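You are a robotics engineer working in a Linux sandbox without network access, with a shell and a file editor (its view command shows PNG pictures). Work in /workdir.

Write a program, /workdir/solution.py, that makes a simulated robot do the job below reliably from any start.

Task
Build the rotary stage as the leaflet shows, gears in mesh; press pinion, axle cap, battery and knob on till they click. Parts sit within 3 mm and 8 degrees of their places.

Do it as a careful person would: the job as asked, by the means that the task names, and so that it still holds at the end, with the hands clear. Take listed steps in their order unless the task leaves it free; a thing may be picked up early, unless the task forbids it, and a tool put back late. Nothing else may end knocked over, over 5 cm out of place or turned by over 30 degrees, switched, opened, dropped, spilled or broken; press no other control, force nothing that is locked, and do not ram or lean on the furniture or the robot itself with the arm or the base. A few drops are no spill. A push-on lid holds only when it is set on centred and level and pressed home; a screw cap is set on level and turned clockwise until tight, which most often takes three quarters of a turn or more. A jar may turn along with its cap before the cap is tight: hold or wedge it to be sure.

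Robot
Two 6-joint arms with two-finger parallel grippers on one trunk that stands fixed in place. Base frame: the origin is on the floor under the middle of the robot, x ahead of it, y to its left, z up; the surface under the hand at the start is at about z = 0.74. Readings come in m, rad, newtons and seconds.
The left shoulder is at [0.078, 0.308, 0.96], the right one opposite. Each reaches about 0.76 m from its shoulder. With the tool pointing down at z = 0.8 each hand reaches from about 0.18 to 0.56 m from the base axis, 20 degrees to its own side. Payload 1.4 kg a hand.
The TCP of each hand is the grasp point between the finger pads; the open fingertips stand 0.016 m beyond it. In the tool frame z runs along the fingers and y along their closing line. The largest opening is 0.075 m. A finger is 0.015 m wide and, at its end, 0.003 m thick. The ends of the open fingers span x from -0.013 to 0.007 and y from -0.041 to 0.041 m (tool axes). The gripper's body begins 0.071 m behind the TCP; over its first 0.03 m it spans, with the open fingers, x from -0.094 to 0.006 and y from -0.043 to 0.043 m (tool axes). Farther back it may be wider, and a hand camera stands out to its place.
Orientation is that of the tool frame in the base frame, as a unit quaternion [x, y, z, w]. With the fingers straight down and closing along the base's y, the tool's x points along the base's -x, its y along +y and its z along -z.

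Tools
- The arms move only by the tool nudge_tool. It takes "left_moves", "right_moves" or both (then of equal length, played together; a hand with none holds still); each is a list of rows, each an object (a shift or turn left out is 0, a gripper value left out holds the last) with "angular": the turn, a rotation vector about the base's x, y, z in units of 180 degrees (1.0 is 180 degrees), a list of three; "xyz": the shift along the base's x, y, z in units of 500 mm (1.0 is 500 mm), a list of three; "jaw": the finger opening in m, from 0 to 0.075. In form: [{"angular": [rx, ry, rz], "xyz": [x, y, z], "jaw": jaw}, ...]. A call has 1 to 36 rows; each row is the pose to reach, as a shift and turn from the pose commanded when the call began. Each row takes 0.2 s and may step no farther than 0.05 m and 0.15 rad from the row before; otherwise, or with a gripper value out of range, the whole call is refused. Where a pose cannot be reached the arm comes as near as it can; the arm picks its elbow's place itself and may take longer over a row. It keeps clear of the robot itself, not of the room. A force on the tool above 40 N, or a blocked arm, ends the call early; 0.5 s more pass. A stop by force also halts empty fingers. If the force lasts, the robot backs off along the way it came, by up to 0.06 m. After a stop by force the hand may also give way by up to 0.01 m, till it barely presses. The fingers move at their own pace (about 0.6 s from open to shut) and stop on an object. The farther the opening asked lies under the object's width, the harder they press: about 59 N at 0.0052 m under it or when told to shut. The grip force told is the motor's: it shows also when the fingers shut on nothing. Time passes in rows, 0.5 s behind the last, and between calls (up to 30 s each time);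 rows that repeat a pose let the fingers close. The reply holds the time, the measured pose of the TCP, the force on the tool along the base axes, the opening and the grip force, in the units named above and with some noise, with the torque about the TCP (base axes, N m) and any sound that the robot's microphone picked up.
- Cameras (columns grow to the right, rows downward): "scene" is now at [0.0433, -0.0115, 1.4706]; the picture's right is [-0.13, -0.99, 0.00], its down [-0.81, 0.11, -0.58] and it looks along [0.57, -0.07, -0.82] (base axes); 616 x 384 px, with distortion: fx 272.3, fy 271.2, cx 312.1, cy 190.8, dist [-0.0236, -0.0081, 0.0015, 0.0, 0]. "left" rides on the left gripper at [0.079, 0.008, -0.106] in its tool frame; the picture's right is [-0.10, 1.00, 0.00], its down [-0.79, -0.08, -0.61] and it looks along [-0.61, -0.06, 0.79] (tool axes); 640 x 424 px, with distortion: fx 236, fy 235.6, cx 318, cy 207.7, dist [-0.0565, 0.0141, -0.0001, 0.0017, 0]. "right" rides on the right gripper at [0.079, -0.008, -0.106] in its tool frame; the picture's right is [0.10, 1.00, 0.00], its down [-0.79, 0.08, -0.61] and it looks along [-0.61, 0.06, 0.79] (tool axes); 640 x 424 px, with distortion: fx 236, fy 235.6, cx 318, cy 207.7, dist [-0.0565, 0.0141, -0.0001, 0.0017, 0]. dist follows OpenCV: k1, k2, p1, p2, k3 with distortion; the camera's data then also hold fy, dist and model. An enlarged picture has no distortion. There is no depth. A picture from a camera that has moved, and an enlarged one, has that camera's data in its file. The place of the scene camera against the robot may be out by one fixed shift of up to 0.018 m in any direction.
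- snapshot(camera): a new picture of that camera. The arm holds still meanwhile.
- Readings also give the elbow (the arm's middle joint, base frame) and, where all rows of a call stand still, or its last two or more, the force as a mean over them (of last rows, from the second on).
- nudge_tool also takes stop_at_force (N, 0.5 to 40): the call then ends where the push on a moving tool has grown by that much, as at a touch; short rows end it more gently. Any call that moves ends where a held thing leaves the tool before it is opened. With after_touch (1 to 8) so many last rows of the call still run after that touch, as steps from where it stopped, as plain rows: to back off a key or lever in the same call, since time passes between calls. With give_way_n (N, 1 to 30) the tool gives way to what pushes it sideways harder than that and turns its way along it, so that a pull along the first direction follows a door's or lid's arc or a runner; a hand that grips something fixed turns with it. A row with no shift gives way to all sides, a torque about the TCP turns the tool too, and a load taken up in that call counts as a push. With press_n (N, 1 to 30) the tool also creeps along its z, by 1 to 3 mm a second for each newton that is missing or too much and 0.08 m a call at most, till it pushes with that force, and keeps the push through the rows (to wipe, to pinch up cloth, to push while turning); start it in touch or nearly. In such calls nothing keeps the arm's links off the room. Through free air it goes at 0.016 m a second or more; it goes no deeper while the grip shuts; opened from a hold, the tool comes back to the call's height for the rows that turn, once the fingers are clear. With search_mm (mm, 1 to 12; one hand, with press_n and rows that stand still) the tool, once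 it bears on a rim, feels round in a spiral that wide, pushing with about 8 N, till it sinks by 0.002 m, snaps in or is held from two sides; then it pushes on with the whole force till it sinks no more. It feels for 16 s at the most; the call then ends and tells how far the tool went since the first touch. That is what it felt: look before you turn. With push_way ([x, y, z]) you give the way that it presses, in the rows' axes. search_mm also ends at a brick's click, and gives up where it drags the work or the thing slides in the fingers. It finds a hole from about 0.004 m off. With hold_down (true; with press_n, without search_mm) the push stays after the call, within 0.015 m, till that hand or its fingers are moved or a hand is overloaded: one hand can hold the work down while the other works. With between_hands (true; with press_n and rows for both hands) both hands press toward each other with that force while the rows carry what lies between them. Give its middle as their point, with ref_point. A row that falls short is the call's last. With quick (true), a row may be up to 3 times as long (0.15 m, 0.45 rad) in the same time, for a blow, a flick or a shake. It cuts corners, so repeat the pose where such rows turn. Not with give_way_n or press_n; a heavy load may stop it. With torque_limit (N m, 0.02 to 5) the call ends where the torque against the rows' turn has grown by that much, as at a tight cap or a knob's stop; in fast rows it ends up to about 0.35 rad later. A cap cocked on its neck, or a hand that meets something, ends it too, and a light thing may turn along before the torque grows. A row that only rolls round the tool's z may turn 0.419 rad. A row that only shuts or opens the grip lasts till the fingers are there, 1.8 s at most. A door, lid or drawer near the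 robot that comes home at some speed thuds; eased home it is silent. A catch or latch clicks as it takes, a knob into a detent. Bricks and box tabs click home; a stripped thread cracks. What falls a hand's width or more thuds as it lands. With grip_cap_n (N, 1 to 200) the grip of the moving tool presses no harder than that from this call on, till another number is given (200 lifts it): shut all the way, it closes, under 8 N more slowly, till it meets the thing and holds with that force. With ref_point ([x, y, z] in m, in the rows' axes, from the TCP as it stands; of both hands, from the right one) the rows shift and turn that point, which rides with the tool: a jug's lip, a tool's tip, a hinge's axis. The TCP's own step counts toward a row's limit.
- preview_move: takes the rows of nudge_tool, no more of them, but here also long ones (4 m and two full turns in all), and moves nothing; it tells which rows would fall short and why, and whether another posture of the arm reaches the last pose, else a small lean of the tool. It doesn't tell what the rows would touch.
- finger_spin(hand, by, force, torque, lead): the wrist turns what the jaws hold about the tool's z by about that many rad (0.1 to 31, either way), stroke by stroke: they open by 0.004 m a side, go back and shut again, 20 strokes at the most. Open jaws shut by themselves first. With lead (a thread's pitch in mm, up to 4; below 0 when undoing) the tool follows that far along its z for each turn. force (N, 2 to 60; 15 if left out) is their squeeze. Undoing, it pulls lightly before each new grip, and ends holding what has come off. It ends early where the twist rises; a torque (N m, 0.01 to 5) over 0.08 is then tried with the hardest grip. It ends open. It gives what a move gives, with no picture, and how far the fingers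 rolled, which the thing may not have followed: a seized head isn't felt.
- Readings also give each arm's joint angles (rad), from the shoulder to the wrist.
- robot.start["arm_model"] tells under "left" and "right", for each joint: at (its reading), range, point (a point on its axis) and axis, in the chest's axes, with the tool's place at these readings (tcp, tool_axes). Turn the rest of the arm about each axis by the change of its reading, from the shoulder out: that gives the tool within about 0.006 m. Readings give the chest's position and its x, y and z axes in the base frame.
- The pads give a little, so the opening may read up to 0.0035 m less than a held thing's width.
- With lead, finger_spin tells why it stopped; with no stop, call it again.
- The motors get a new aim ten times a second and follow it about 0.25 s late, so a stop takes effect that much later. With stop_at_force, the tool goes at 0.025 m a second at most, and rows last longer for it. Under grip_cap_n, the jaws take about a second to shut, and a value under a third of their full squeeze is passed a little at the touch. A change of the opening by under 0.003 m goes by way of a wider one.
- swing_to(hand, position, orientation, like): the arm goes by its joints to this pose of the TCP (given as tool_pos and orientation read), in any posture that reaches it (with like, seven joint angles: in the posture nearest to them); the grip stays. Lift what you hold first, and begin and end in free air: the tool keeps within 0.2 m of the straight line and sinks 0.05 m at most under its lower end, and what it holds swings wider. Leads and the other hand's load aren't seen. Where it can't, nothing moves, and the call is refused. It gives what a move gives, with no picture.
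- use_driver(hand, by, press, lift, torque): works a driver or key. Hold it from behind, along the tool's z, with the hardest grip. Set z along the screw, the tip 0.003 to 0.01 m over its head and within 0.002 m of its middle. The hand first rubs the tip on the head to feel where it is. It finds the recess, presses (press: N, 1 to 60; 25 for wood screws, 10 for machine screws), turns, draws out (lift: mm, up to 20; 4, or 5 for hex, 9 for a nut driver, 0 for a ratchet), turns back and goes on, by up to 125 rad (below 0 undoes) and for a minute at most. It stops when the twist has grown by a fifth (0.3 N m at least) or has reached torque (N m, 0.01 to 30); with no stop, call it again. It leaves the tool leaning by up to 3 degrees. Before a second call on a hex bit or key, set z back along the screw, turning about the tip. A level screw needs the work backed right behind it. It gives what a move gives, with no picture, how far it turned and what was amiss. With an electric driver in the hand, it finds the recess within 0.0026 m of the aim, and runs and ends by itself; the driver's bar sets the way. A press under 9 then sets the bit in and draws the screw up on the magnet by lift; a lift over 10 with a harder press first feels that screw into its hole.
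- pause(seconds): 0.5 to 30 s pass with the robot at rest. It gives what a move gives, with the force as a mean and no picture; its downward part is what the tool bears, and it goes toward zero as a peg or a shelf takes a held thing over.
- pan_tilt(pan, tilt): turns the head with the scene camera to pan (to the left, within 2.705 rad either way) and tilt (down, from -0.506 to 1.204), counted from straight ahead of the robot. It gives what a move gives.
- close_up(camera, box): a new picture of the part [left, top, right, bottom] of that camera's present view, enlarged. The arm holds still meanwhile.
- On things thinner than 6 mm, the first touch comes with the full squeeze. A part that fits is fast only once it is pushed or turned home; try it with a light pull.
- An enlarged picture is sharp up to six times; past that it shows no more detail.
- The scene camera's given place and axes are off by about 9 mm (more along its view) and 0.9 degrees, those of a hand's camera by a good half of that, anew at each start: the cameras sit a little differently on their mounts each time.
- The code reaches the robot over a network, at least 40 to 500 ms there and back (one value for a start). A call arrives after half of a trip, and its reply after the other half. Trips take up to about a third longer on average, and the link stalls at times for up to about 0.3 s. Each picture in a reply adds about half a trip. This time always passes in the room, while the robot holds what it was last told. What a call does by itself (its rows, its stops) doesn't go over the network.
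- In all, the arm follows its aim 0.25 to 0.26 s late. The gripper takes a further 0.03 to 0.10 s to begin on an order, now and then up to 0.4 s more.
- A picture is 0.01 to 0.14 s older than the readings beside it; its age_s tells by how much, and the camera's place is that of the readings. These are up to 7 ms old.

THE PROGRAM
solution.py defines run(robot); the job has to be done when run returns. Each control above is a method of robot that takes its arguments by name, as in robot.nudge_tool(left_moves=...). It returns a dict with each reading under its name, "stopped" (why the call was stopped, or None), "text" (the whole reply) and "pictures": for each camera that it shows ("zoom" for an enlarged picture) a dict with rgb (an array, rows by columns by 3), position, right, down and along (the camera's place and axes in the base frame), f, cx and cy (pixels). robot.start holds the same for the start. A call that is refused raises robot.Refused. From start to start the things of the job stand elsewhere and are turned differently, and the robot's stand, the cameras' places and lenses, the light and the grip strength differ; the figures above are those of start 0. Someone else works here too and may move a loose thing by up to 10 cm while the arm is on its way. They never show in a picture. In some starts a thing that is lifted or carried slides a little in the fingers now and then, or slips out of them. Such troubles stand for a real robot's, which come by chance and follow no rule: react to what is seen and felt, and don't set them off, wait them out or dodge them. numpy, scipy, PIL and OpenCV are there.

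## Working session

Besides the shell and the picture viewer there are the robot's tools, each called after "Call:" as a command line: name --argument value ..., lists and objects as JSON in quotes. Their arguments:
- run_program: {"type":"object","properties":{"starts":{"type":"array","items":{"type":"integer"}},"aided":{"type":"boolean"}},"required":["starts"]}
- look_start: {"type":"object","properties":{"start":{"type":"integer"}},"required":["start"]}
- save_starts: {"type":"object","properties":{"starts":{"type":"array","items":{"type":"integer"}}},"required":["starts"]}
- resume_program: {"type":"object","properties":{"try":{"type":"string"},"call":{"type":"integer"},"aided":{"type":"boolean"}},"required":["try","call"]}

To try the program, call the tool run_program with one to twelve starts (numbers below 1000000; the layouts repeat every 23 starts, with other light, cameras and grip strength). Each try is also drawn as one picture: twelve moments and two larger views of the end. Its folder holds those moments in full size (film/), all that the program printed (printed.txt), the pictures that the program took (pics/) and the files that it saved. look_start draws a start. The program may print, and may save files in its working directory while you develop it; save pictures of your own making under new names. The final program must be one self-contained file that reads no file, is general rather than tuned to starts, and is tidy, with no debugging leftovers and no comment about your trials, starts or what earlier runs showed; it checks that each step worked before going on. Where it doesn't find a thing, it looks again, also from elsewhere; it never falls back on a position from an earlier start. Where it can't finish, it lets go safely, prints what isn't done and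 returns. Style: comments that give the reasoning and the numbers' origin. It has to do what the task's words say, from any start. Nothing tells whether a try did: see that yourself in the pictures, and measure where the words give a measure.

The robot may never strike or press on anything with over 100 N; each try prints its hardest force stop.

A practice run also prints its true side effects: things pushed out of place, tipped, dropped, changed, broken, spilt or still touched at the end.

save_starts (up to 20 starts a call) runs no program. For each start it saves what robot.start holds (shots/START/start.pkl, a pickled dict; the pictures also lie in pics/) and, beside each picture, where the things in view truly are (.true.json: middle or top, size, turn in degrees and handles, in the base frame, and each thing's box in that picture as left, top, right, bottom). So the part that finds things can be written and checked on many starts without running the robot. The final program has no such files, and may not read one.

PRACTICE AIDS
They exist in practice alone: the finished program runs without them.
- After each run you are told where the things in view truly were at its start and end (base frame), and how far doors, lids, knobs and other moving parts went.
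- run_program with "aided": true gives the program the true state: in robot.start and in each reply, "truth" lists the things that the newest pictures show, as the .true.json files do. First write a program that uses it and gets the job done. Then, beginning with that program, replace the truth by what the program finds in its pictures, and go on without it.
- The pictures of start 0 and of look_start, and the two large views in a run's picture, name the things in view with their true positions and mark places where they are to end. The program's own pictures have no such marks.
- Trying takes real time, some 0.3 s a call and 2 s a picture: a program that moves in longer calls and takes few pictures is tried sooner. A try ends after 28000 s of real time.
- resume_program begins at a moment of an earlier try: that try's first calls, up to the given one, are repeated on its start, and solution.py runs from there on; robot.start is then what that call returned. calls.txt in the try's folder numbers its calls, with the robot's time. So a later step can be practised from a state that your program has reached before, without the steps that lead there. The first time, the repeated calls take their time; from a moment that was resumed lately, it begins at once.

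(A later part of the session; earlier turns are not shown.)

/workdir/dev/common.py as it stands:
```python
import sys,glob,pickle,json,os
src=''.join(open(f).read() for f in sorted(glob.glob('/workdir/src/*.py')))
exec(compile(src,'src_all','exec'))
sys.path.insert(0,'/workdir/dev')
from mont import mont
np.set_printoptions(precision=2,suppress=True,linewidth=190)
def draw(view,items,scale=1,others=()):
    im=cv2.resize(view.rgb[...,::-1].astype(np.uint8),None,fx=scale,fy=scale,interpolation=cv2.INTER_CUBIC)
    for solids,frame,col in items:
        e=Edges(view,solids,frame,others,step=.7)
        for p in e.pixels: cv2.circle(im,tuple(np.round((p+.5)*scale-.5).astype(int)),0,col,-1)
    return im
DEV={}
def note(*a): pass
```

```bash
cd /workdir; cat src/f_scene.py
```

```text
# ---------------------------------------------------------------- finding things on the table

HUES = {"red": (-20, 12), "orange": (12, 30), "yellow": (30, 70), "green": (90, 170), "blue": (205, 250)}


def silhouette(view, solids, frame):
    mask = np.zeros(view.size[::-1], np.uint8)
    for solid in solids:
        pixels = view.pixels(carry(inverse(view.camera) @ frame, solid.corners))
        cv2.fillConvexPoly(mask, cv2.convexHull(np.round(16 * np.clip(pixels, -4e3, 4e3)).astype(np.int32)), 1, shift=4)
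    return mask


class Paints:
    """Which pixels of a view have which of the kit's colours. The grey table serves as white."""

    def __init__(self, view):
        self.view = view
        table = np.stack([*np.meshgrid(*np.linspace(NEAR, FAR, 60).T), np.full((60, 60), TABLE)], -1)
        pixels = view.pixels(carry(inverse(view.camera), table[np.abs(table[..., :2]).max(-1) > 110]))
        pixels = pixels[view.holds(pixels, 0)]
        grey = np.median(view.colours(pixels[None])[0] if len(pixels) else view.rgb[0], 0)
        hue, depth, light = cv2.split(cv2.cvtColor(view.rgb / np.maximum(grey, 1), cv2.COLOR_RGB2HSV))
        self.masks = {name: (np.abs(wrap(hue - (low + high) / 2)) < (high - low) / 2) * np.clip(depth / 0.15 - 1.5, 0, 1)
                      for name, (low, high) in HUES.items()}
        # Black plastic is under 0.7 as light as the table, shadows mostly over it. Print is up to 6 mm high.
        self.scale = view.f / np.linalg.norm(self.on_plane(view.size / 2, 0) - view.camera[:3, 3])
        dark = ((depth < 0.4) * np.clip((0.72 - light) / 0.16, 0, 1)).astype(np.float32)
        self.masks[DARK] = cv2.morphologyEx(dark, cv2.MORPH_CLOSE, np.ones((2 * round(3 * self.scale) + 1,) * 2))

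    def matches(self, kind, postures, things):
        """Yields (score, pose) wherever one of the postures fills its silhouette and no more with the
        kind's paint. The silhouettes of the things already known count neither for nor against.
        """
        view, free = self.view, np.ones(self.view.size[::-1], np.float32)
        for solids, frame in things:
            free[cv2.dilate(silhouette(view, solids, frame), np.ones((3, 3))) > 0] = 0
        mask = (self.masks[kind.paint] * free).astype(np.float32)
        corners = np.vstack([solid.corners for solid in kind.painted])
        middle, size = corners.mean(0), self.scale * np.sqrt(np.prod(np.sort(np.ptp(corners, axis=0))[1:]))
        blobs = cv2.GaussianBlur(mask, (0, 0), size / 4) - cv2.GaussianBlur(mask, (0, 0), size / 2)
        peaks = np.argwhere((blobs > 0.06) & (blobs == cv2.dilate(blobs, np.ones((int(size / 4) * 2 + 1,) * 2))))
        for pixel, posture in itertools.product(peaks[:, ::-1], postures):
            inner = carry(posture, middle)
            frame = pose(self.on_plane(pixel, inner[2]) - inner) @ posture
            if not (np.all(frame[:2, 3] > NEAR) and np.all(frame[:2, 3] < FAR)):
                continue
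            inside = silhouette(view, kind.painted, frame)
            ring = cv2.dilate(inside, np.ones((2 * int(3 * self.scale) + 3,) * 2))
            x, y, width, height = cv2.boundingRect(ring)
            reach = int(max(width, height) / 3)
            box = np.s_[y:y + height + 2 * reach, x:x + width + 2 * reach]
            if min(x, y) == 0 or np.any((x + width, y + height) >= view.size):
                continue

            def share(shape):
                shape = shape[y:y + height, x:x + width].astype(np.float32)
                painted, counted = (cv2.matchTemplate(np.pad(image, reach)[box], shape, cv2.TM_CCORR) for image in (mask, free))
                return painted / (0.75 * counted + 0.25 * shape.sum())

            _, score, _, best = cv2.minMaxLoc(share(inside) - share(ring - inside))
            yield score, pose(self.on_plane(pixel + best - reach, inner[2]) - inner) @ posture

    def on_plane(self, pixel, height):
        return self.view.at_height(carry(self.view.camera, self.view.rays(pixel)), height)


def around(view, things, place):
    """What may hide a place from a view, in the camera's frame."""
    return view.blind + [(solids, inverse(view.camera) @ frame) for solids, frame in [(BASE, np.eye(4)), *things]
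                         if np.linalg.norm(frame[:2, 3] - place[:2]) < 200]


def marked(view, kind, frame, others):
    """1 if a part's label or bore shows where it should, -1 if that face is blank, 0 if it is out of sight."""
    if kind.mark is None:
        return 0
    local = inverse(view.camera) @ frame
    points = carry(local, kind.mark)
    if abs(unit(local[:3, 3]) @ local[:3, 2]) < 0.25 or hidden(points, [(kind.solids, local), *others]).mean() > 0.3:
        return 0
    # Beyond an even slope of its shading, a blank face varies by under 10 % and a marked one by over 25 %.
    light, plane = view.colours(view.pixels(points)[None], 0.7)[0].max(-1), np.c_[kind.mark[:, :2], np.ones(len(points))]
    rest = light - plane @ np.linalg.lstsq(plane, light, rcond=None)[0]
    DEV['mark'] = np.ptp(np.percentile(rest, (5, 95))) / np.percentile(light, 95)  #DBG
    return 1 if np.ptp(np.percentile(rest, (5, 95))) > 0.2 * np.percentile(light, 95) else -1


def fit_part(view, kind, frames, others, reach, mark=0.0, free=False):
    """The best fit of a part within reach (mm) of any of the poses, as (score, pose).

    The score is the share of its outline that is found, give or take mark for its label or bore. The part
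    slides and turns on what it lies on; if free, it may also lean on something or lie on top of it.
    """
    back, results = inverse(view.camera), [(0.0, frames[0])]
    height, tilt = (10, 12) if free else (view.height_doubt, 0.4)
    yaw = 15 if len(frames) > 1 else 1.5  # a single pose is one whose turn is known
    weights = doubt((30, 30, height), (tilt, tilt, yaw if kind.period or 5 < lean(frames[0]) < 175 else 0.1), back[:3, :3])
    # Sliding a large part near the camera changes its size in the picture, by 4 mm at most between trials.
    away = frames[0][:3, 3] - view.camera[:3, 3]
    count = int(kind.size * reach / np.linalg.norm(away) / 4)
    trials = [back @ pose(unit(away * (1, 1, 0)) * reach * k / (count + 1)) @ frame for frame in frames for k in range(-count, count + 1)]
    reaches = [wide for wide in (8, 5) if wide < min(reach, kind.size / 8)] + [3, 2, 1.2, 0.7]
    for slid, trial in sweep(view, kind.solids, trials, reach, others, 1.5, keep=4):
        was = carry(view.camera @ trial, kind.middle)
        middle = view.likeliest(carry(view.camera @ slid, kind.middle), was, np.r_[[reach / (count + 1)] * 2, view.height_doubt])
        prior = back @ pose(middle - was) @ view.camera @ trial
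        fit = Fit([view], kind.solids, prior, weights, carry(back, middle), reaches, others, step=1.0)
        if fit.found > 20:
            frame = view.camera @ fit.frame
            results.append((fit.share + (mark and fit.share > 0.65 and mark * marked(view, kind, frame, others)), frame))
    return max(results, key=lambda result: result[0])


def turns_of(kind, frame, span):
    """The pose in all turns about the upright that look different, within a span of degrees."""
    span = min(span, kind.period if abs(frame[2, 2]) > 0.9 else 360)
    return [turned(frame, UP * yaw, carry(frame, kind.middle))
            for yaw in (np.arange(-span / 2, span / 2, min(9, span / 6)) if span else [0])]


def levels(kind, place):
    """The heights of what a part may be lying on."""
    return [0] if np.abs(place[:2]).max() < 100 else [TABLE + BLOCK, TABLE] if kind.name == "platter" else [TABLE]


def gaps(points, things):
    """How far each point is from the base or the nearest of the things."""
    return np.min([solid.distance(carry(inverse(frame), points))
                   for solids, frame in [(BASE, np.eye(4)), *things] for solid in solids], 0)


def fit_fallen(view, kind, frame, things, reach):
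    """Like fit_part, for a part near a pose that may have come to rest in any way at all.

    One picture tells little of depth, so the likelier cases get a lead: a part that fell onto its seat over
    one that lies flat, and that over one that leans. In a tie, the pose given holds. A part can't lie
    within another thing, nor lean where there is nothing to lean on.
    """
    middle, skin = carry(frame, kind.middle), kind.corners[::1 + len(kind.corners) // 60]
    others, core = around(view, things, middle), np.linspace(skin, kind.middle, 9)[2:7].reshape(-1, 3)

    def moved(posture):
        inner = carry(posture, kind.middle)
        return pose(view.at_height(middle, inner[2]) - inner) @ posture

    def lying(frames, lead=0.0):
        score, found = fit_part(view, kind, frames, others, reach, mark=0.2)
        return score + lead - 0.3 * (np.mean(gaps(carry(found, core), things) == 0) > 0.01), found

    def leaning(frame, pivot):
        tilts = [(0, 0), *itertools.product((12, 24), range(0, 360, 45))]
        frames = [turned(frame, tilt * toward(way), carry(frame, pivot)) for tilt, way in tilts]
        score, found = fit_part(view, kind, frames, others, 5, mark=0.2, free=True)
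        return score - 0.1, found

    results = [lying(turns_of(kind, frame, 36), 0.03)]
    for rest, level in itertools.product(kind.rests, levels(kind, middle)):
        results.append(lying([moved(upright(0, 0, level, yaw) @ rest) for yaw in kind.yaws(rest, 12)]))
    results += [leaning(found, kind.middle) for _, found in sorted(results, key=lambda result: -result[0])[:2]
                if gaps(carry(found, skin), things).min() < 5]
    for name, seat in STEPS:
        if name == kind.name and np.linalg.norm((moved(seat) - seat)[:3, 3]) < reach + 8:
            score, found = fit_part(view, kind, turns_of(kind, seat, 36), others, 4, mark=0.2)
            results += [(score + 0.1 * (score > 0.7 and np.linalg.norm((found - seat)[:2, 3]) < 3), found), leaning(seat, -5 * UP)]
    note("   postures", [(round(float(score), 2), round(lean(found))) for score, found in results])  #DBG
    return max(results, key=lambda result: result[0])


def settled(kind, frame):
    """A pose that is within 4 degrees of a posture of rest is laid exactly in it."""
    turn = min((levelling(frame[:3, :3] @ rest[2, :3]) for rest in kind.rests), key=np.linalg.norm)
    return turned(frame, turn, carry(frame, kind.middle)) if np.linalg.norm(turn) < 4 else frame


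def spot(kind, paints, things, look=None):
    """The pose of a part of this kind that is not among the things, or None.

    Its paint shows where to look; of those places, the one at which its edges fit best is taken. The
    part is taken to stand as it was laid out, unless there is a means to look at each place closely.
    """
    postures = [upright(0, 0, levels(kind, FAR)[0], yaw) @ rest for rest in kind.rests[:None if look else 1]
                for yaw in (kind.yaws(rest, 30 if look else 15) if kind.name == "battery" or 45 < lean(rest) < 135 else [0])]
    matches = sorted(((fill, frame, paint.view) for paint in paints for fill, frame in paint.matches(kind, postures, things)),
                     key=lambda match: -match[0])
    tried, best = [], (1.0 if look else 1.15, None)
    for fill, frame, view in matches:
        middle, reach = carry(frame, kind.middle), 4 + kind.size / 4
        if fill < (0.25 if look else 0.35) or fill + 0.9 < best[0] or len(tried) > 5:
            break
        if all(np.linalg.norm(middle - other) > max(12, kind.size / 2) for other in tried):
            tried.append(middle)
            if look:
                view = look(middle, kind.size + 2 * reach)
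                score, frame = fit_fallen(view, kind, frame, things, reach)
            else:
                trials = turns_of(kind, frame, 36 if kind.name == "battery" else 180)
                score, frame = fit_part(view, kind, trials, around(view, things, middle), reach)
            if score > 0.6 and fill + score > best[0]:
                best = fill + score, settled(kind, frame)
    return best[1]


class Head:
    """The scene camera. Its pose is taken from the base, so what it finds comes out in the base's frame."""

    def __init__(self, link):
        self.link, self.camera, self.robot_frame = link, None, None

    def look(self, points, margin):
        view = self.link.picture("scene", self.camera, np.atleast_2d(points), margin)
        view.camera, view.height_doubt = self.camera, 0.7
        return view

    def bright_squares(self, view):
        """Guesses at the base's pose in the robot's frame: 200 mm squares that are lighter on all sides."""
        grid, guesses = np.arange(-130, 131) * 5.0, []
        for yaw in range(0, 90, 5):
            plane = upright(500, 0, BENCH - TABLE, yaw)
            points = carry(plane, np.stack([*np.meshgrid(grid, grid), np.zeros((len(grid),) * 2)], -1))
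            pixels = view.pixels(carry(inverse(view.camera), points))
            light = np.log(view.colours(pixels).min(-1) + 10) * view.holds(pixels, 0)
            # Strips 160 x 15 mm, centred 10 mm within and 15 mm beyond each side.
            sides = [np.roll(strip, 18 * way, axis) - np.roll(strip, 23 * way, axis) for way in (1, -1)
                     for axis, strip in enumerate((cv2.blur(light, (33, 3)), cv2.blur(light, (3, 33))))]
            score = np.min(sides, 0) * (np.hypot(points[..., 0] - 500, points[..., 1]) < 480)
            best = np.unravel_index(score.argmax(), score.shape)
            guesses.append((score[best], upright(*points[best], yaw)))
        guesses.sort(key=lambda guess: -guess[0])
        return [frame for k, (_, frame) in enumerate(guesses)
                if all(np.linalg.norm(frame[:3, 3] - other[:3, 3]) > 60 for _, other in guesses[:k])][:2]

    def find_base(self, things):
        """Finds the base, turning the head if need be, and from it the poses of camera and robot."""
        if self.camera is not None:
            prior = inverse(self.camera)
            fit = Fit([self.look(np.zeros(3), 135)], BASE, prior, doubt(1, 0.2), prior[:3, 3], (2, 1.5),
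                      [(solids, prior @ frame) for solids, frame in things])
            if fit.share > 0.7 and np.linalg.norm(fit.frame[:3, 3] - prior[:3, 3]) < 1.5:
                return
        pan, tilt = self.link.reply["head pan, tilt"]
        for look in ((pan, tilt), (0.0, 1.0), (0.5, 0.9), (-0.5, 0.9)):
            if look != (pan, tilt):
                self.link.act("pan_tilt", pan=look[0], tilt=look[1])
            whole = self.link.enlarge("scene", np.zeros(2), math.inf)
            for guess in self.bright_squares(whole):
                view = self.link.picture("scene", whole.camera, guess[None, :3, 3], 135)
                fits = []
                for quarter in range(0, 360, 90):
                    prior = inverse(view.camera) @ guess @ upright(0, 0, 0, quarter)
                    others = [(solids, prior @ frame) for solids, frame in things]
                    begin, _ = sweep(view, BASE, [prior @ upright(0, 0, 0, yaw) for yaw in (-4, -2, 0, 2, 4)], 15, others)[0]
                    weights = doubt(20, (1.5, 1.5, 5), prior[:3, :3])
                    fits.append(Fit([view], BASE, prior, weights, prior[:3, 3], (6, 4, 2, 1.5), others, begin))
                fit = max(fits, key=lambda fit: fit.share)
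                note("base", [round(float(fit.share), 2) for fit in fits])  #DBG
                if fit.share > 0.65:
                    base = view.camera @ fit.frame
                    self.camera = inverse(fit.frame)
                    self.robot_frame = inverse(upright(*base[:3, 3], heading(base[:3, 0])))
                    return
        raise Trouble("the base is nowhere to be seen")

    def tiles(self):
        """Four pictures that together show this job's stretch of the table."""
        size = (FAR - NEAR) / 2
        return [self.look([(*xy, TABLE) for xy in oblong(*size, at)], 45) for at in oblong(*size, (NEAR + FAR) / 2)]
```

```bash
cd /workdir; head -c 29000 src/g_task.py
```

```text
# ---------------------------------------------------------------- the job

SQUEEZE = 8.0  # asking for this much under a part's width gives the full grip
TRIES = 10  # for each part; setting a fallen battery upright alone takes three

# Large parts are sought first, so that small ones of the same colour aren't seen in them.
SEARCH_ORDER = ("platter", "gear", "battery", "idler", "pinion", "post", "post", "post", "knob", "bush", "cap", "motor")
MATES = {"idler": "pinion", "gear": "idler"}


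def above(part, grip, gap):
    """The tool's pose straight over a grip, with the fingertips that far above the part."""
    tool = part.frame @ grip
    return raised(tool, part.top + gap - carry(tool, TIP)[2])


class Job:
    def __init__(self, robot):
        self.link = Link(robot)
        self.head, self.hands = Head(self.link), [Hand(self.link, side) for side in SHOULDERS]
        self.parts, self.taught, self.parked, self.robot_frame = [], set(), set(), None
        self.block = None  # where the platter was laid out
        self.failed = []  # (hand, tool pose) wherever the present step went wrong
        self.unsure = set()  # the kinds of which a part may no longer stand as it was laid out

    def things(self, but=None):
        return [(part.kind.solids, part.frame) for part in self.parts if part is not but]

    def loose(self, name):
        return [part for part in self.parts if part.kind.name == name and not part.seated]

    # Getting about

    def cruise(self, hand, goal):
        """A height of the TCP at which camera and load pass 20 mm over everything, at either end.

        A load is given 9 mm more, for it may slide in the fingers. Unseen parts are taken to be lower
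        than the base's highest pin.
        """
        points = gripper_points(40)
        if hand.part:
            points = np.vstack([points, carry(hand.held, hand.part.kind.corners)])
        lowest = min((points @ tool[2, :3]).min() for tool in (hand.tool, goal)) - 9 * bool(hand.part)
        return max(*(solid.z1 for solid in BASE), *(part.top for part in self.parts if part is not hand.part)) + 20 - lowest

    def travel(self, hand, goal, jaw=None):
        for other in self.hands:
            if other is not hand:
                self.park(other)
        self.parked.discard(hand)
        hand.travel(goal, self.cruise(hand, goal), jaw)

    def park(self, hand):
        """Swings a hand out to its own side, high up, out of the other's way and the head's view."""
        if hand not in self.parked:
            outward = 55 if hand.side == "left" else -55
            goal = hand.shoulder @ pose(290 * toward(outward) + 40 * UP, tool_turn(outward, 10))
            hand.travel(goal, self.cruise(hand, goal))
            self.parked.add(hand)

    def teach(self, hand):
        """Shows a hand the base from four postures, from which it learns how its joints are off."""
        bearing, sightings = heading(-hand.shoulder[:3, 3]), 0
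        for yaw, tilt, height, before in ((0, 15, 170, 60), (45, 30, 130, 40), (-10, 45, 130, 120), (-45, 0, 130, 10)):
            goal = pose(UP * height - before * toward(bearing + yaw), tool_turn(bearing + yaw, tilt))
            self.travel(hand, hand.within_reach(goal, 35), jaw=75)
            if not yaw:
                hand.find_fingers()
            sightings += hand.find_base(hand.look([(*xy, 0) for xy in oblong(200, 200)], 25), self.things(), np.zeros(3))
        note(hand.side, "taught", sightings, hand.state[:18], "mount", hand.mount[:3, 3] - hand.given_mount[:3, 3])  #DBG
        if sightings < 2:
            raise Trouble(f"the {hand.side} camera doesn't find the base")
        self.taught.add(hand)

    # Finding

    def survey(self):
        """Finds the base and every loose part anew, since someone may have moved them."""
        for hand in self.hands:
            self.park(hand)
        self.head.find_base(self.things())
        if self.robot_frame is None or np.linalg.norm((self.head.robot_frame - self.robot_frame)[:2, 3]) > 10:
            self.robot_frame, self.taught = self.head.robot_frame, set()
            for hand in self.hands:
                hand.stand(self.robot_frame)
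        self.parts = [part for part in self.parts if part.seated]
        self.search(self.head.tiles(), self.head.look)
        for hand in self.hands:
            if hand not in self.taught:
                self.teach(hand)

    def search(self, views, look):
        """Seeks in the views all parts that are not yet known; look gives a closer picture."""
        paints, wanted = [Paints(view) for view in views], list(SEARCH_ORDER)
        for part in self.parts:
            wanted.remove(part.kind.name)
        for name in wanted:
            frame = None if name in self.unsure else spot(KINDS[name], paints, self.things())
            if frame is None:
                self.unsure.add(name)
                frame = spot(KINDS[name], paints, self.things(), look)
            if frame is not None:
                self.parts.append(Part(KINDS[name], frame))
            else:  #DBG
                note("  not found:", name)  #DBG
        survey_note(self)  #DBG

    def scout(self, name):
        """Looks over the table with the hands' cameras for a part that the head doesn't see."""
        for hand, aside in itertools.product(self.hands, (0, 35, -35)):
            if self.loose(name):
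                return
            bearing = heading(-hand.shoulder[:3, 3]) + aside
            place = (hand.shoulder[:3, 3] + 330 * toward(bearing)) * (1, 1, 0) + 170 * UP
            self.travel(hand, pose(place, tool_turn(bearing, -15)), jaw=75)
            self.search([hand.look(carry(hand.tool, TIP), 500)], hand.look)
        if not self.loose(name):
            raise Trouble(f"the {name} is nowhere to be seen")

    def locate(self, hand, part, reach, fallen=False):
        """Finds a part anew with the hand's camera, within reach (mm) of where it was thought to be."""
        kind = part.kind
        view = hand.look(part.middle, kind.size + reach + 4)
        if fallen:
            score, found = fit_fallen(view, kind, part.frame, self.things(part), reach)
        else:
            others = around(view, self.things(part), part.middle)
            score, found = fit_part(view, kind, turns_of(kind, part.frame, 36 * (reach > 10)), others, reach)
        note("  locate", kind.name, f"{score:.2f}", "moved", carry(found, kind.middle) - part.middle, "yaw", round(heading(found[:3, 0]), 1), "lean", round(lean(found)))  #DBG
        if score < 0.55:
            raise Trouble(f"the {hand.side} camera doesn't show the {kind.name} where it was")
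        part.frame = settled(kind, found)

    # Picking

    def plan(self, part, seat):
        things = [(BASE, np.eye(4)), (DECK, self.robot_frame), *self.things(part)]
        leash = 250
        if part.kind.name == "platter":
            # It has to stay on its block, 90 mm wide, and a block that comes along within 50 mm of its place.
            self.block = part.middle if self.block is None else self.block
            leash = 46 - np.linalg.norm(part.middle - self.block)
        return Planner(self.hands, part, things, self.failed).first_move(seat, leash)

    def hover(self, part, move, fallen=False):
        """Brings the hand over a part for a move, and finds the part from there."""
        if move.cost >= IMPOSSIBLE:
            raise Trouble(f"no hand can get at the {part.kind.name}")
        hand = move.hand
        note(part.kind.name, hand.side, f"tilt {180 - lean(part.frame @ move.grip):.0f} width {move.width} cost {move.cost:.1f} goal", *((move.goal[:3, 3], "lean", round(lean(move.goal))) if move.width else (move.goal[-1], len(move.goal))), "angles", hand.angles_for(part.frame @ move.grip))  #DBG
        self.travel(hand, hand.within_reach(above(part, move.grip, 30)), move.width and move.width + PICK_ROOM + 10)
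        self.locate(hand, part, 25, fallen)

    def approach(self, part, seat, move):
        """Hovers over a part. One that may have fallen is looked at closely, and the move planned anew."""
        if part.kind.name in self.unsure:
            middle = part.middle
            self.hover(part, move, fallen=True)
            # The hand tells best how it lies; where it lies among the other things, the head tells better.
            afloat = carry(part.frame, part.kind.corners)[:, 2].min() - levels(part.kind, middle)[-1]
            part.frame = pose([*(middle - part.middle)[:2], -afloat * (afloat < 10)]) @ part.frame
            move = self.plan(part, seat)
        self.hover(part, move)
        return move

    def close_in(self, hand, part, grip, jaw, height_slack=2.0):
        """Steers the fingers to a grip by the hand's pictures of the part.

        They may be off most along their closing line, since the pads centre the part. Joints with
        friction don't follow very small corrections, so more is let pass each time.
        """
        hand.move(*(hand.within_reach(above(part, grip, gap)) for gap in (18, 6)), jaw=jaw)
        self.locate(hand, part, 7)
        for slack in (1, 1.2, 1.6):
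            goal = part.frame @ grip
            if hand.move(pose((goal - hand.tool)[:3, 3] * (1, 1, 0)) @ hand.tool, goal, stride=8) or hand.push > 12:
                raise Trouble(f"the fingers met something on their way to the {part.kind.name}")
            self.locate(hand, part, 7)
            miss = (part.frame @ grip - hand.tool)[:3, 3] @ spin(UP * heading(goal[:3, 1]))
            note("  miss", miss, "push", hand.push)  #DBG
            if np.all(np.abs(miss) < slack * np.array([3.2, 2.4, height_slack])):
                return
        raise Trouble(f"the {hand.side} arm falls short of the {part.kind.name}")

    def pick(self, part, move):
        hand = move.hand
        self.close_in(hand, part, move.grip, move.width + PICK_ROOM)
        hand.set_jaw(move.width - SQUEEZE)
        # The pads push the part to their middle and square it with themselves.
        held, meant, middle = inverse(hand.tool) @ part.frame, move.grip[:3, :3].T, part.kind.middle
        turn = spin(spin_of(held[:3, :3] @ meant.T) * (0, 1, 0)) @ meant
        hand.part, hand.held, hand.width = part, pose(carry(held, middle) * (1, 0, 1) - turn @ middle, turn), move.width
        note("  gripped", round(hand.opening, 1), hand.told("finger_force"))  #DBG
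        hand.check_grip()
        hand.shift(25 * UP, stride=10)
        hand.check_grip()

    def drag(self, part, move):
        """Draws a part nearer with the shut fingertips. Pressing bends the arm, so it falls some 10 mm behind."""
        hand = move.hand
        self.close_in(hand, part, raised(move.grip, 10), 0, height_slack=5)
        start = hand.tool
        hand.touch_down()
        note("  touched", hand.told("ft_force"), (hand.tool - part.frame @ move.grip)[:3, 3])  #DBG
        start[2, 3] = hand.tool[2, 3]
        path = [*move.goal, move.goal[-1] + 10 * unit(move.goal[-1])]
        hand.move(hand.tool, *(pose(shift) @ start for shift in path), stride=4, press_n=4, push_way=[0, 0, -1])
        note("  dragged", hand.told("ft_force"), (hand.tool - part.frame @ move.grip)[:3, 3] - move.goal[-1])  #DBG
        hand.shift(UP * (30 + 3 * hand.push), stride=10)

    # Fitting

    def sight(self, hand, seat, learn):
        """The held part's pose in the base's frame, and whether a picture bears it out."""
        hand.check_grip()
        if hand.part.kind.name == "platter":
            return self.sight_from_head(hand)
        view = hand.look([seat[:3, 3], seat[:3, 3] * (1, 1, 0)], 85)
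        seen = hand.find_base(view, self.things(hand.part), seat[:3, 3], learn)
        return view.camera @ inverse(hand.eye()) @ hand.held, seen

    def sight_from_head(self, hand):
        """The platter hides the base from the hand that holds it, so the head looks in its place."""
        tool, solids = hand.tool, hand.part.kind.solids
        view = self.head.look((tool @ hand.held)[:3, 3], 110)
        back = inverse(view.camera)
        prior, others = back @ tool @ hand.held, [(ARM_END, back @ tool)]
        weights = doubt((6, 6, 1.5), (0.3, 0.3, 1), back[:3, :3])
        for begin, _ in sweep(view, solids, [prior], 10, others, 1.5):
            fit = Fit([view], solids, prior, weights, prior[:3, 3], (3, 2, 1.2), others, begin, 1.0)
            note("  head", round(fit.share, 2), fit.found, (view.camera @ fit.frame - tool @ hand.held)[:3, 3])  #DBG
            if fit.share > 0.5 and fit.found > 150:
                hand.state[hand.LOCAL][3:] += (view.camera @ fit.frame - tool @ hand.held)[:3, 3]
        return hand.tool @ hand.held, True

    def in_mesh(self, kind, seat):
        """A gear's seat, turned by as much as its mate stands off the leaflet's turn, the other way."""
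        if kind.name not in MATES:
            return seat
        mate = next(part for part in self.parts if part.kind.name == MATES[kind.name])
        off = wrap(heading(mate.frame[:3, 0]) - heading(dict(STEPS)[mate.kind.name][:3, 0]), mate.kind.period)
        note("  mate off", round(off, 1))  #DBG
        return seat @ upright(0, 0, 0, -off * kind.period / mate.kind.period)

    def insert(self, hand, seat):
        """Lines the part up over its seat and lowers it. Tells whether it went all the way."""
        kind = hand.part.kind

        def aim(height):
            return raised(seat, height) @ inverse(hand.held)

        def off(learn=False):
            now, seen = self.sight(hand, seat, learn)
            note("  at", now[:3, 3] - seat[:3, 3], "turn", spin_of(now[:3, :3] @ seat[:3, :3].T), "F", hand.told("ft_force"), "w", round(hand.opening, 1), "" if seen else "UNSEEN", extra(self.link.reply))  #DBG
            truth_note(self, hand.part, now)  #DBG
            return now[:3, 3] - seat[:3, 3], seen

        if not off(learn=True)[1]:
            raise Trouble(f"the {hand.side} camera doesn't find the base")
        for gap, enough in ((9, 1.4), (3.5, 1.4), (3.5, 2.2), (3.5, 2.2)):
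            if hand.move(aim(kind.entry + gap), stride=8) or hand.push > 12:
                return False
            miss, _ = off(learn=hand.push < 4)
            if miss[2] < kind.entry + 7 and np.linalg.norm(miss[:2]) < enough:
                break
        # The arm yields about 1 mm a newton, so a part that lands on the rim bears on it only lightly.
        hand.move(aim(kind.entry - 3.5), stride=3)
        radii = [0, 2.5, 3, 4, 4.5]
        for _ in range(9):
            if self.link.clicked:
                return True
            miss, _ = off()
            if np.linalg.norm(miss[:2]) > 6 or hand.push > 25:
                break
            if miss[2] < (4 if kind.clicks else 2.2):
                return np.linalg.norm(miss[:2]) < 3.5
            if hand.push < 2.5:
                hand.shift(-UP * (miss[2] + 4 if miss[2] < kind.entry - 2 else 3), stride=4, stop_at_force=12)
            elif radii:
                self.feel(hand, miss, radii.pop(0))
            else:
                break
        return False

    def feel(self, hand, miss, radius):
        """Slides a part that is caught toward its seat and round it, pushing with about 4 N.

        A harder push would swing the wrist and take the part farther off. Teeth and corners are
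        also turned a little to and fro.
        """
        kind, tool = hand.part.kind, hand.tool
        middle, foot = np.r_[-miss[:2], 0.7 * (hand.push - 4)], (tool @ hand.held)[:3, 3]
        twist = kind.period / 4 if kind.name in MATES else 2 * (kind.period == 180)
        ring = [pose(middle + radius * toward(angle)) @ turned(tool, UP * twist * toward(angle)[1], foot)
                for angle in range(0, 361, 36) if radius]
        hand.move(pose(middle) @ tool, *ring, pose(middle) @ tool, stride=3)

    def press(self, hand):
        """Presses down, a few newtons more each time, till the part clicks or the push is 30 N."""
        for _ in range(9):
            if self.link.clicked or hand.push > 30 or hand.shift(-4 * UP, stride=2):
                break
            note("  press", hand.told("ft_force"), extra(self.link.reply))  #DBG
        hand.ease()

    def tamp(self, hand, part):
        """Presses a part home with the shut fingertips on its top, which can't cock it as a grip may."""
        hand.shift(carry(part.frame, UP * (part.kind.height + 10)) - carry(hand.tool, SHUT_TIP), stride=8, jaw=0)
        hand.touch_down()
        self.press(hand)
        note("  tamped", self.link.clicked, carry(hand.tool, SHUT_TIP) - carry(part.frame, UP * part.kind.height))  #DBG
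        hand.shift(25 * UP, stride=10)
        hand.set_jaw(hand.width + PICK_ROOM)

    def fit(self, move):
        """Fits the part in hand. A gear whose teeth land on its mate's is tried in other turns."""
        hand, part, self.link.clicked = move.hand, move.hand.part, False
        kind, goal = part.kind, self.in_mesh(part.kind, move.goal)
        for share in (0, 0.2, -0.2, 0.4, -0.4):
            seat = goal @ upright(0, 0, 0, share * kind.period * (kind.name in MATES))
            over = hand.within_reach(raised(seat, kind.entry + 22) @ inverse(hand.held))
            if share:
                hand.shift(UP * (over[2, 3] - hand.tool[2, 3] + hand.push), stride=8)
                hand.move(over, stride=8)
            else:
                self.travel(hand, over)
            hand.see_load()
            if self.insert(hand, seat) or self.link.clicked:
                break
        else:
            raise Trouble(f"the {kind.name} doesn't go into its seat")
        if kind.clicks:
            self.press(hand)
        self.let_go(hand, seat, RELEASE_ROOM)
        off = self.inspect(hand, part)
        for _ in range(2):
            if kind.clicks and not self.link.clicked and off < 8:
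                self.tamp(hand, part)
                off = self.inspect(hand, part)
        # A part that has clicked is fast. Without the click it has to be seen right down on its seat.
        if off > (0.6 if kind.clicks else 2.6) and not (kind.clicks and self.link.clicked):
            raise Trouble(f"the {kind.name} doesn't sit on its seat")
        part.seated = True

    def let_go(self, hand, frame, room):
        hand.ease()
        part, hand.part = hand.part, None
        part.frame = frame
        hand.set_jaw(hand.width + room)
        hand.shift(UP * (part.top + 14 - carry(hand.tool, TIP)[2]), stride=10)

    def inspect(self, hand, part):
        """Gives how far a part just let go of is off its seat, and notes how the gears are turned."""
        seat, off = part.frame, math.inf
        if part.kind.name == "platter":
            self.park(hand)
            view = self.head.look(seat[:3, 3], 110)
        else:
            view = hand.look([seat[:3, 3], seat[:3, 3] * (1, 1, 0)], 85)
            hand.find_base(view, self.things(), seat[:3, 3])
        back = inverse(view.camera)
        for other in self.parts:
            if other is part or (other.seated and other.kind.name in MATES.values()):
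                # The seat holds it sideways, so where the picture shows it tells its height.
                kind, prior, others = other.kind, back @ other.frame, around(view, self.things(other), other.middle)
                weights = doubt((0.25, 0.25, 6), (0.7, 0.7, 8 if kind.period else 0.1), back[:3, :3])
                fit = max((Fit([view], kind.solids, prior, weights, prior[:3, 3], (2.5, 1.5, 0.8), others, back @ begin, 1.0)
                           for begin in turns_of(kind, other.frame, 36 * (kind.period < 180))), key=lambda fit: fit.share)
                found = view.camera @ fit.frame
                note("  inspect", other.kind.name, f"{fit.share:.2f}", fit.found, found[:3, 3] - other.frame[:3, 3], spin_of(found[:3, :3] @ other.frame[:3, :3].T))  #DBG
                truth_note(self, other, other.frame)  #DBG
                if other is part and fit.share > 0.5:
                    off = np.linalg.norm((found - seat)[:3, 3])
                if fit.share > 0.7 and fit.found > 60:
                    other.frame = upright(*other.frame[:3, 3], heading(found[:3, 0]))
        return off

    def set_down(self, hand, goal):
        """Puts the part in hand down; by feel alone, if the camera doesn't show how it is held."""
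        self.travel(hand, hand.within_reach(raised(goal, 25) @ inverse(hand.held)))
        try:
            hand.see_load()
            hand.move(raised(goal, 8) @ inverse(hand.held), stride=8)
        except Trouble:
            hand.check_grip()
        hand.touch_down()
        self.let_go(hand, goal, PICK_ROOM)

    def empty_hands(self):
        """Puts a part that is still held back where it came from, and tells whether there was one."""
        for hand in self.hands:
            try:
                if hand.part:
                    hand.check_grip()
                    self.set_down(hand, hand.part.frame)
                    return True
            except Trouble:
                hand.part = None
                hand.set_jaw(max(hand.opening, hand.width) + RELEASE_ROOM)
        return False

    def step(self, name, seat):
        """Brings one part to its seat, by way of a drag or a new grip on the table if need be."""
        self.failed = []
        for _ in range(TRIES):
            try:
                self.survey()
                self.scout(name)
                move, part = min(((self.plan(part, seat), part) for part in self.loose(name)), key=lambda choice: choice[0].cost)
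                move = self.approach(part, seat, move)
                if not move.width:
                    self.drag(part, move)
                    continue
                self.pick(part, move)
                if move.to_seat:
                    return self.fit(move)
                self.set_down(move.hand, move.goal)
            except Trouble as trouble:
                print(f"{trouble}; looking again")
                note("TROUBLE", trouble, extra(self.link.reply))  #DBG
                self.failed += [(hand, hand.tool) for hand in self.hands if hand not in self.parked]
                if not self.empty_hands():
                    self.unsure.add(name)
        raise Trouble(f"gave up on the {name}")


def run(robot):
    robot = spy(robot)  #DBG
    job, done = Job(robot), 0
    try:
        for name, seat in STEPS:
            job.step(name, seat)
            done += 1
    except Trouble as trouble:
        print(f"{trouble}. Not fitted: {', '.join(name for name, _ in STEPS[done:])}")
    else:
        print("The rotary stage is built.")
    for hand in job.hands:
        try:
            job.park(hand)
        except Trouble as trouble:
            print(trouble)
```

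```bash
cd /workdir; ls runs | tail -5; ls runs/*019* | head; cat dev/show.py; cat dev/summ.py; cat dev/ed.py; cat dev/plan_test.py
```

```text
018_start90
019_start72
019_start79
019_start84
019_start92
runs/019_start72:
calls.txt
film
film.png
log.pkl
notes.txt
pics
printed.txt
solution.py

"""show.py RUN cols width n... : pictures of calls with the best fit drawn (green good, red not)"""
from common import *
def load(run):
    d=glob.glob(f'/workdir/runs/{run}*')[0];L=pickle.load(open(d+'/log.pkl','rb'))
    files=[f for f in sorted(glob.glob(d+'/pics/*.png'),key=lambda f:int(os.path.basename(f).split('_')[0])) if '/000_' not in f]
    it=iter(files);FILES[d]={n:[next(it,None) for c in r['pictures']] for n,(name,k,r) in enumerate(L['log']) if n and r.get('pictures')}
    return d,L
FILES={}
def view_of(d,n):
    f=FILES[d][n][0];j=json.load(open(f[:-4]+'.json'));j['rgb']=cv2.imread(f)[...,::-1].copy();return j
def overlay(d,L,n,gamma=.8,scale=2):
    j=view_of(d,n);v=View(j);im=cv2.resize((255*(j['rgb'][...,::-1]/255.)**gamma).astype(np.uint8),None,fx=scale,fy=scale,interpolation=cv2.INTER_CUBIC)
    F=[f for f in L['fits'] if f['n']==n];txt=str(n)
    for kind in {f['kind'] for f in F}:
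        f=max([f for f in F if f['kind']==kind],key=lambda f:f['share']);txt+=f" {kind} {f['share']:.2f}"
        for p,g in zip(v.pixels(f['pts']),f['good']): cv2.circle(im,tuple(np.round((p+.5)*scale-.5).astype(int)),2,(0,255,0) if g else (255,0,255),-1)
    cv2.putText(im,txt,(8,40),0,1.4,(0,0,255),3);return im
if __name__=='__main__':
    d,L=load(sys.argv[1]);mont([overlay(d,L,int(n)) for n in sys.argv[4:]],'/workdir/pics/m.png',int(sys.argv[2]),int(sys.argv[3]))
"""summ.py RUNPREFIX : anomalies of a batch"""
import sys,glob,re
for d in sorted(glob.glob(f'/workdir/runs/{sys.argv[1]}*')):
    try: L=open(d+'/notes.txt').read().split('\n')
    except FileNotFoundError: continue
    print('==',d.split('/')[-1],L[-2].split(']')[0]+']',open(d+'/printed.txt').read().strip().split('\n')[-1][:100])
    ats=0;last=''
    def flush():
        if ats>6: print('     ',last,'sights',ats)
    for l in L:
        m=re.match(r'\[\d+\] (\w+) (left|right) tilt (\d+) width (\S+) cost (\S+)',l)
        if m:
            flush();ats=0;last=m.group(0)
            if m.group(4)=='0' or float(m.group(5))>3.5: print('  ',l[:150])
        elif '   at ' in l or ']   at' in l: ats+=1
        sc=re.search(r'(locate \w+|load|inspect (?!pinion 0.00|idler 0.00)\w+|base) (\d\.\d\d)',l)
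        if 'TROUBLE' in l or 'Traceback' in l or 'Error' in l or 'not found' in l or ('!!' in l and 'snap' not in l) or 'UNSEEN' in l or 'FINAL' in l or (sc and float(sc.group(2))<0.62): print('  ',l[:190])
    flush()
    import pickle,numpy as np,math
    try: P=pickle.load(open(d+'/log.pkl','rb'))
    except Exception: continue
    T=[r['truth'] for n,k,r in P['log'] if r.get('pictures') and r.get('truth')]
    if not T: continue
    base=[t for tt in T for t in tt if t['name']=='stage base'];b=base[-1];a=math.radians(b['yaw'])
    R=np.array([[math.cos(a),math.sin(a)],[-math.sin(a),math.cos(a)]])
    S=[('brass bush',0,0,0,0,0),('gear motor',62.53,-2.21,0,0,180),('red pinion',62.53,-2.21,24,7.2,36),('yellow idler gear',46.94,27.1,23.8,15,30),('axle cap',46.94,27.1,34,0,0),('blue drive gear',0,0,24,0,15),*[('roller post',70*math.cos(math.radians(x)),70*math.sin(math.radians(x)),0,0,0) for x in (85,200,312)],('stage battery',-28,-74,0,0,180),('speed knob',79,-79,6,0,0),('stage platter',0,0,39,0,180)]
    out=[];ph=[]
    for name,x,y,z,yaw,per in S:
        c=next(([t for t in tt if t['name']==name] for tt in T[::-1] if sum(t['name']==name for t in tt)>=(3 if 'post' in name else 1)),[])
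        if not c: continue
        off=lambda t:np.r_[R@(1e3*(np.array(t['centre'][:2])-b['centre'][:2]))-(x,y),1e3*t['foot_top_z'][0]-752-z]
        t=min(c,key=lambda t:np.linalg.norm(off(t)));e=np.linalg.norm(off(t));dy=(t['yaw']-b['yaw']-yaw+per/2)%per-per/2 if per else 0
        if per in(36,30,15): ph.append(round(dy))
        if e>2.1 or t['tilt']>1 or (per==180 and abs(dy)>2): out.append(f"{name} {np.round(off(t))} tilt {t['tilt']} yaw {dy:.0f}")
    print('   END',out or 'all seated','phases',ph,'base moved',round(1e3*math.dist(base[0]['centre'],b['centre'])))
def sub(p,a,b,n=1):
    p='/workdir/src/'+p;s=open(p).read();assert s.count(a)>=1,(p,a);open(p,'w').write(s.replace(a,b) if n==0 else s.replace(a,b,n))
def between(p,a,b,new):
    p='/workdir/src/'+p;s=open(p).read();i=s.index(a);j=s.index(b,i+1) if b else len(s);open(p,'w').write(s[:i]+new+s[j:])
from common import *
import time
NAMES={'roller post':'post','brass bush':'bush','gear motor':'motor','yellow idler gear':'idler','blue drive gear':'gear','stage platter':'platter','red pinion':'pinion','axle cap':'cap','stage battery':'battery','speed knob':'knob'}
class R: pass
def world(s):
    r=R();r.start=pickle.load(open(f'../shots/{s}/start.pkl','rb'));T=json.load(open(f'../shots/{s}/pics/000_scene.true.json'))['things']
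    b=[t for t in T if t['name']=='stage base'][0];W=inverse(upright(b['centre'][0]*1e3,b['centre'][1]*1e3,752,b['yaw']))
    link=Link(r);hands=[Hand(link,s) for s in SHOULDERS]
    for h in hands: h.stand(W)
    parts=[Part(KINDS[NAMES[t['name']]],W@upright(t['centre'][0]*1e3,t['centre'][1]*1e3,760 if 'platter' in t['name'] else 740,t['yaw'])) for t in T if t['name'] in NAMES]
    return hands,parts,W
if __name__=='__main__':
  for s in map(int,sys.argv[1:]):
    hands,parts,W=world(s);out=[];t0=time.time()
    for name,seat in STEPS:
        c=[p for p in parts if p.kind.name==name and not p.seated]
        if not c: out.append(name+' ?');continue
        p=c[0];things=[(BASE,np.eye(4)),(DECK,W)]+[(q.kind.solids,q.frame) for q in parts if q is not p]
        txt=name
        for k in range(3):
            m=Planner(hands,p,things,[]).first_move(seat,(46 if k==0 else 0) if name=='platter' else 250)
            if m.cost>=IMPOSSIBLE: txt+=' XXX';p.frame=seat;break
            t=p.frame@m.grip;e=m.hand.angles_for(t)[2];g=m.goal if m.width else pose(m.goal[-1])@p.frame;e2=m.hand.angles_for(g@m.grip)[2]
            txt+=f' {m.hand.side[0]}{180-lean(t):.0f}:{min(m.cost,99):.1f}'+(f'(e{e:.0f},{e2:.0f})' if min(e,e2)<28 else '')+('' if m.width else f'DRAG{np.linalg.norm(m.goal[-1]):.0f}/{len(m.goal)}');p.frame=g
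            if m.to_seat: break
        p.seated=True
        if k or m.cost>2.5: out.append(txt)
    print(s,f'{time.time()-t0:.0f}s',' | '.join(out))
```

```bash
cd /workdir; grep -n "taught\|survey platter\|platter\|TROUBLE" runs/019_start79/notes.txt | cut -c1-260 | head -40; echo; grep -n "taught\|platter\|drag\|touched" runs/016_start79/notes.txt | cut -c1-260 | head -30
```

```text
2:[8]   survey platter [-254.3   45.2    8.4] yaw 9 lean 0
14:[18] left taught 4 [ -2.2 -29.    7.2   0.5  -2.6   0.7  -1.   -0.4  -1.2   0.    0.2   0.1   0.1   0.    0.    0.1  -0.2  -0. ] mount [-1.8 -1.9 -7.8]
15:[30] right taught 4 [ -9.4 -21.8  13.1   0.8  -0.7  -0.2   1.1  -0.7   1.5   0.    0.    0.1   0.2   0.    0.    0.1  -0.   -0.2] mount [-3.4  0.4  0.4]
292:[411] TROUBLE no hand can get at the platter 
294:[417] TROUBLE no hand can get at the platter 
296:[423] TROUBLE no hand can get at the platter 
298:[429] TROUBLE no hand can get at the platter 
300:[435] TROUBLE no hand can get at the platter 
302:[441] TROUBLE no hand can get at the platter 
304:[447] TROUBLE no hand can get at the platter 
306:[453] TROUBLE no hand can get at the platter 
308:[459] TROUBLE no hand can get at the platter 
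310:[465] TROUBLE no hand can get at the platter 

2:[8]   survey platter [-254.7   45.5    7.8] yaw 9 lean 0
14:[8] platter left tilt 52 width 0 cost 7.3 goal [ 18.9 -40.9   0. ] 3 angles [ -20.9   74.6   36.1   19.9  -18.9 -105.5]
15:[16] left taught 3 [ -4.9 -28.    2.6   0.   -2.1  -0.2   0.1  -0.3  -0.9   0.    0.1   0.1   0.1   0.    0.   -0.   -0.3  -0.1] mount [-1.8 -1.9 -7.8]
16:[18]   locate platter 0.96 moved [ 4.2  6.1 -2.2] yaw 9.2 lean 0
17:[20]   locate platter 0.97 moved [2.7 2.2 0.6] yaw 8.9 lean 0
19:[27] platter left tilt 58 width 0 cost 10.6 goal [ 18.9 -40.9   0. ] 3 angles [-20.5  84.2  25.9  13.4   0.6  91.1]
20:[30]   locate platter 0.90 moved [-1.9  5.5 -1.5] yaw 9.4 lean 1
21:[32]   locate platter 0.74 moved [-0.2  1.5  0.5] yaw 9.5 lean 1
22:[34]   locate platter 0.73 moved [-0.1  0.4  1.2] yaw 9.5 lean 0
24:[36]   locate platter 0.73 moved [-0.2  0.1  0.2] yaw 9.5 lean 0
26:[47]   touched [-2.1  1.1  5.3] [-1.2  3.3 -3.1]
27:[48]   dragged [-0.7  0.2  8.9] [-4.9  9.7 -8.1]
28:[56]   survey platter [-234.3   -0.5    8. ] yaw 9 lean 0
29:[56] platter left tilt 56 width 34.2 cost 3.5 goal [ 0.  0. 48.] lean 0 angles [-18.2  75.6  32.5  18.7 -14.6  -9.5]
30:[59]   locate platter 0.70 moved [ 1.9  7.  -0. ] yaw 9.0 lean 0
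31:[61]   locate platter 0.65 moved [1.8 2.5 0.3] yaw 8.8 lean 0
32:[63]   locate platter 0.66 moved [0.4 0.2 0.1] yaw 9.2 lean 0
```

```bash
cd /workdir; grep -n "battery" -A0 runs/019_start84/notes.txt | cut -c1-200 | head -60
```

```text
4:[9]   survey battery [ 82.6 179.7 -12.7] yaw 157 lean 0
--
255:[351] battery left tilt 30 width 0 cost 4.5 goal [-11.4 -43.5   0. ] 3 angles [-19.7  54.4  67.7  27.6   2.1 -85.8]
256:[354]   locate battery 0.69 moved [ 1.5 -2.1  2.1] yaw 157.1 lean 0
257:[356]   locate battery 0.80 moved [-1.   0.1  0.7] yaw 157.4 lean 1
258:[358]   locate battery 0.79 moved [-0.2 -0.1 -0. ] yaw 157.4 lean 1
--
262:[379]   survey battery [ 62.  121.5 -12.4] yaw 165 lean 0
263:[379] battery left tilt 0 width 21 cost 0.0 goal [-28. -74.   0.] lean 0 angles [-18.7  62.5  44.7  72.5  -0.5 -86.9]
264:[382]   locate battery 0.43 moved [  4.  -11.1  -1.6] yaw 177.1 lean 0
265:[382] TROUBLE the left camera doesn't show the battery where it was 
--
267:[390] battery left tilt 0 width 21 cost 0.0 goal [-28. -74.   0.] lean 0 angles [-8.9 63.1 43.5 73.  -0.5 83.7]
--
269:[393]   locate battery 0.40 moved [  1.5 -14.2  -3.6] yaw 177.7 lean 0
270:[393] TROUBLE the left camera doesn't show the battery where it was 
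--
272:[401] battery left tilt 27 width 21 cost 0.8 goal [-28. -74.   0.] lean 0 angles [-18.4  63.1  43.2  75.1  26.5  93.7]
--
274:[404]   locate battery 1.08 moved [-4.5 -2.   3.7] yaw 165.1 lean 0
275:[404] battery left tilt 27 width 21 cost 0.8 goal [-28. -74.   0.] lean 0 angles [-18.4  63.   43.1  75.3  26.5  93.8]
276:[406]   locate battery 0.86 moved [-4.2 -2.   2.5] yaw 165.1 lean 0
277:[408]   locate battery 0.95 moved [-0.5 -0.2  0.2] yaw 165.1 lean 0
278:[410]   locate battery 0.88 moved [-0.2  0.2 -0.2] yaw 165.2 lean 0
--
329:[462]   inspect battery 0.93 209.0 [-0.5 -0.2  1. ] [-0.4  0.1  0.5]
```

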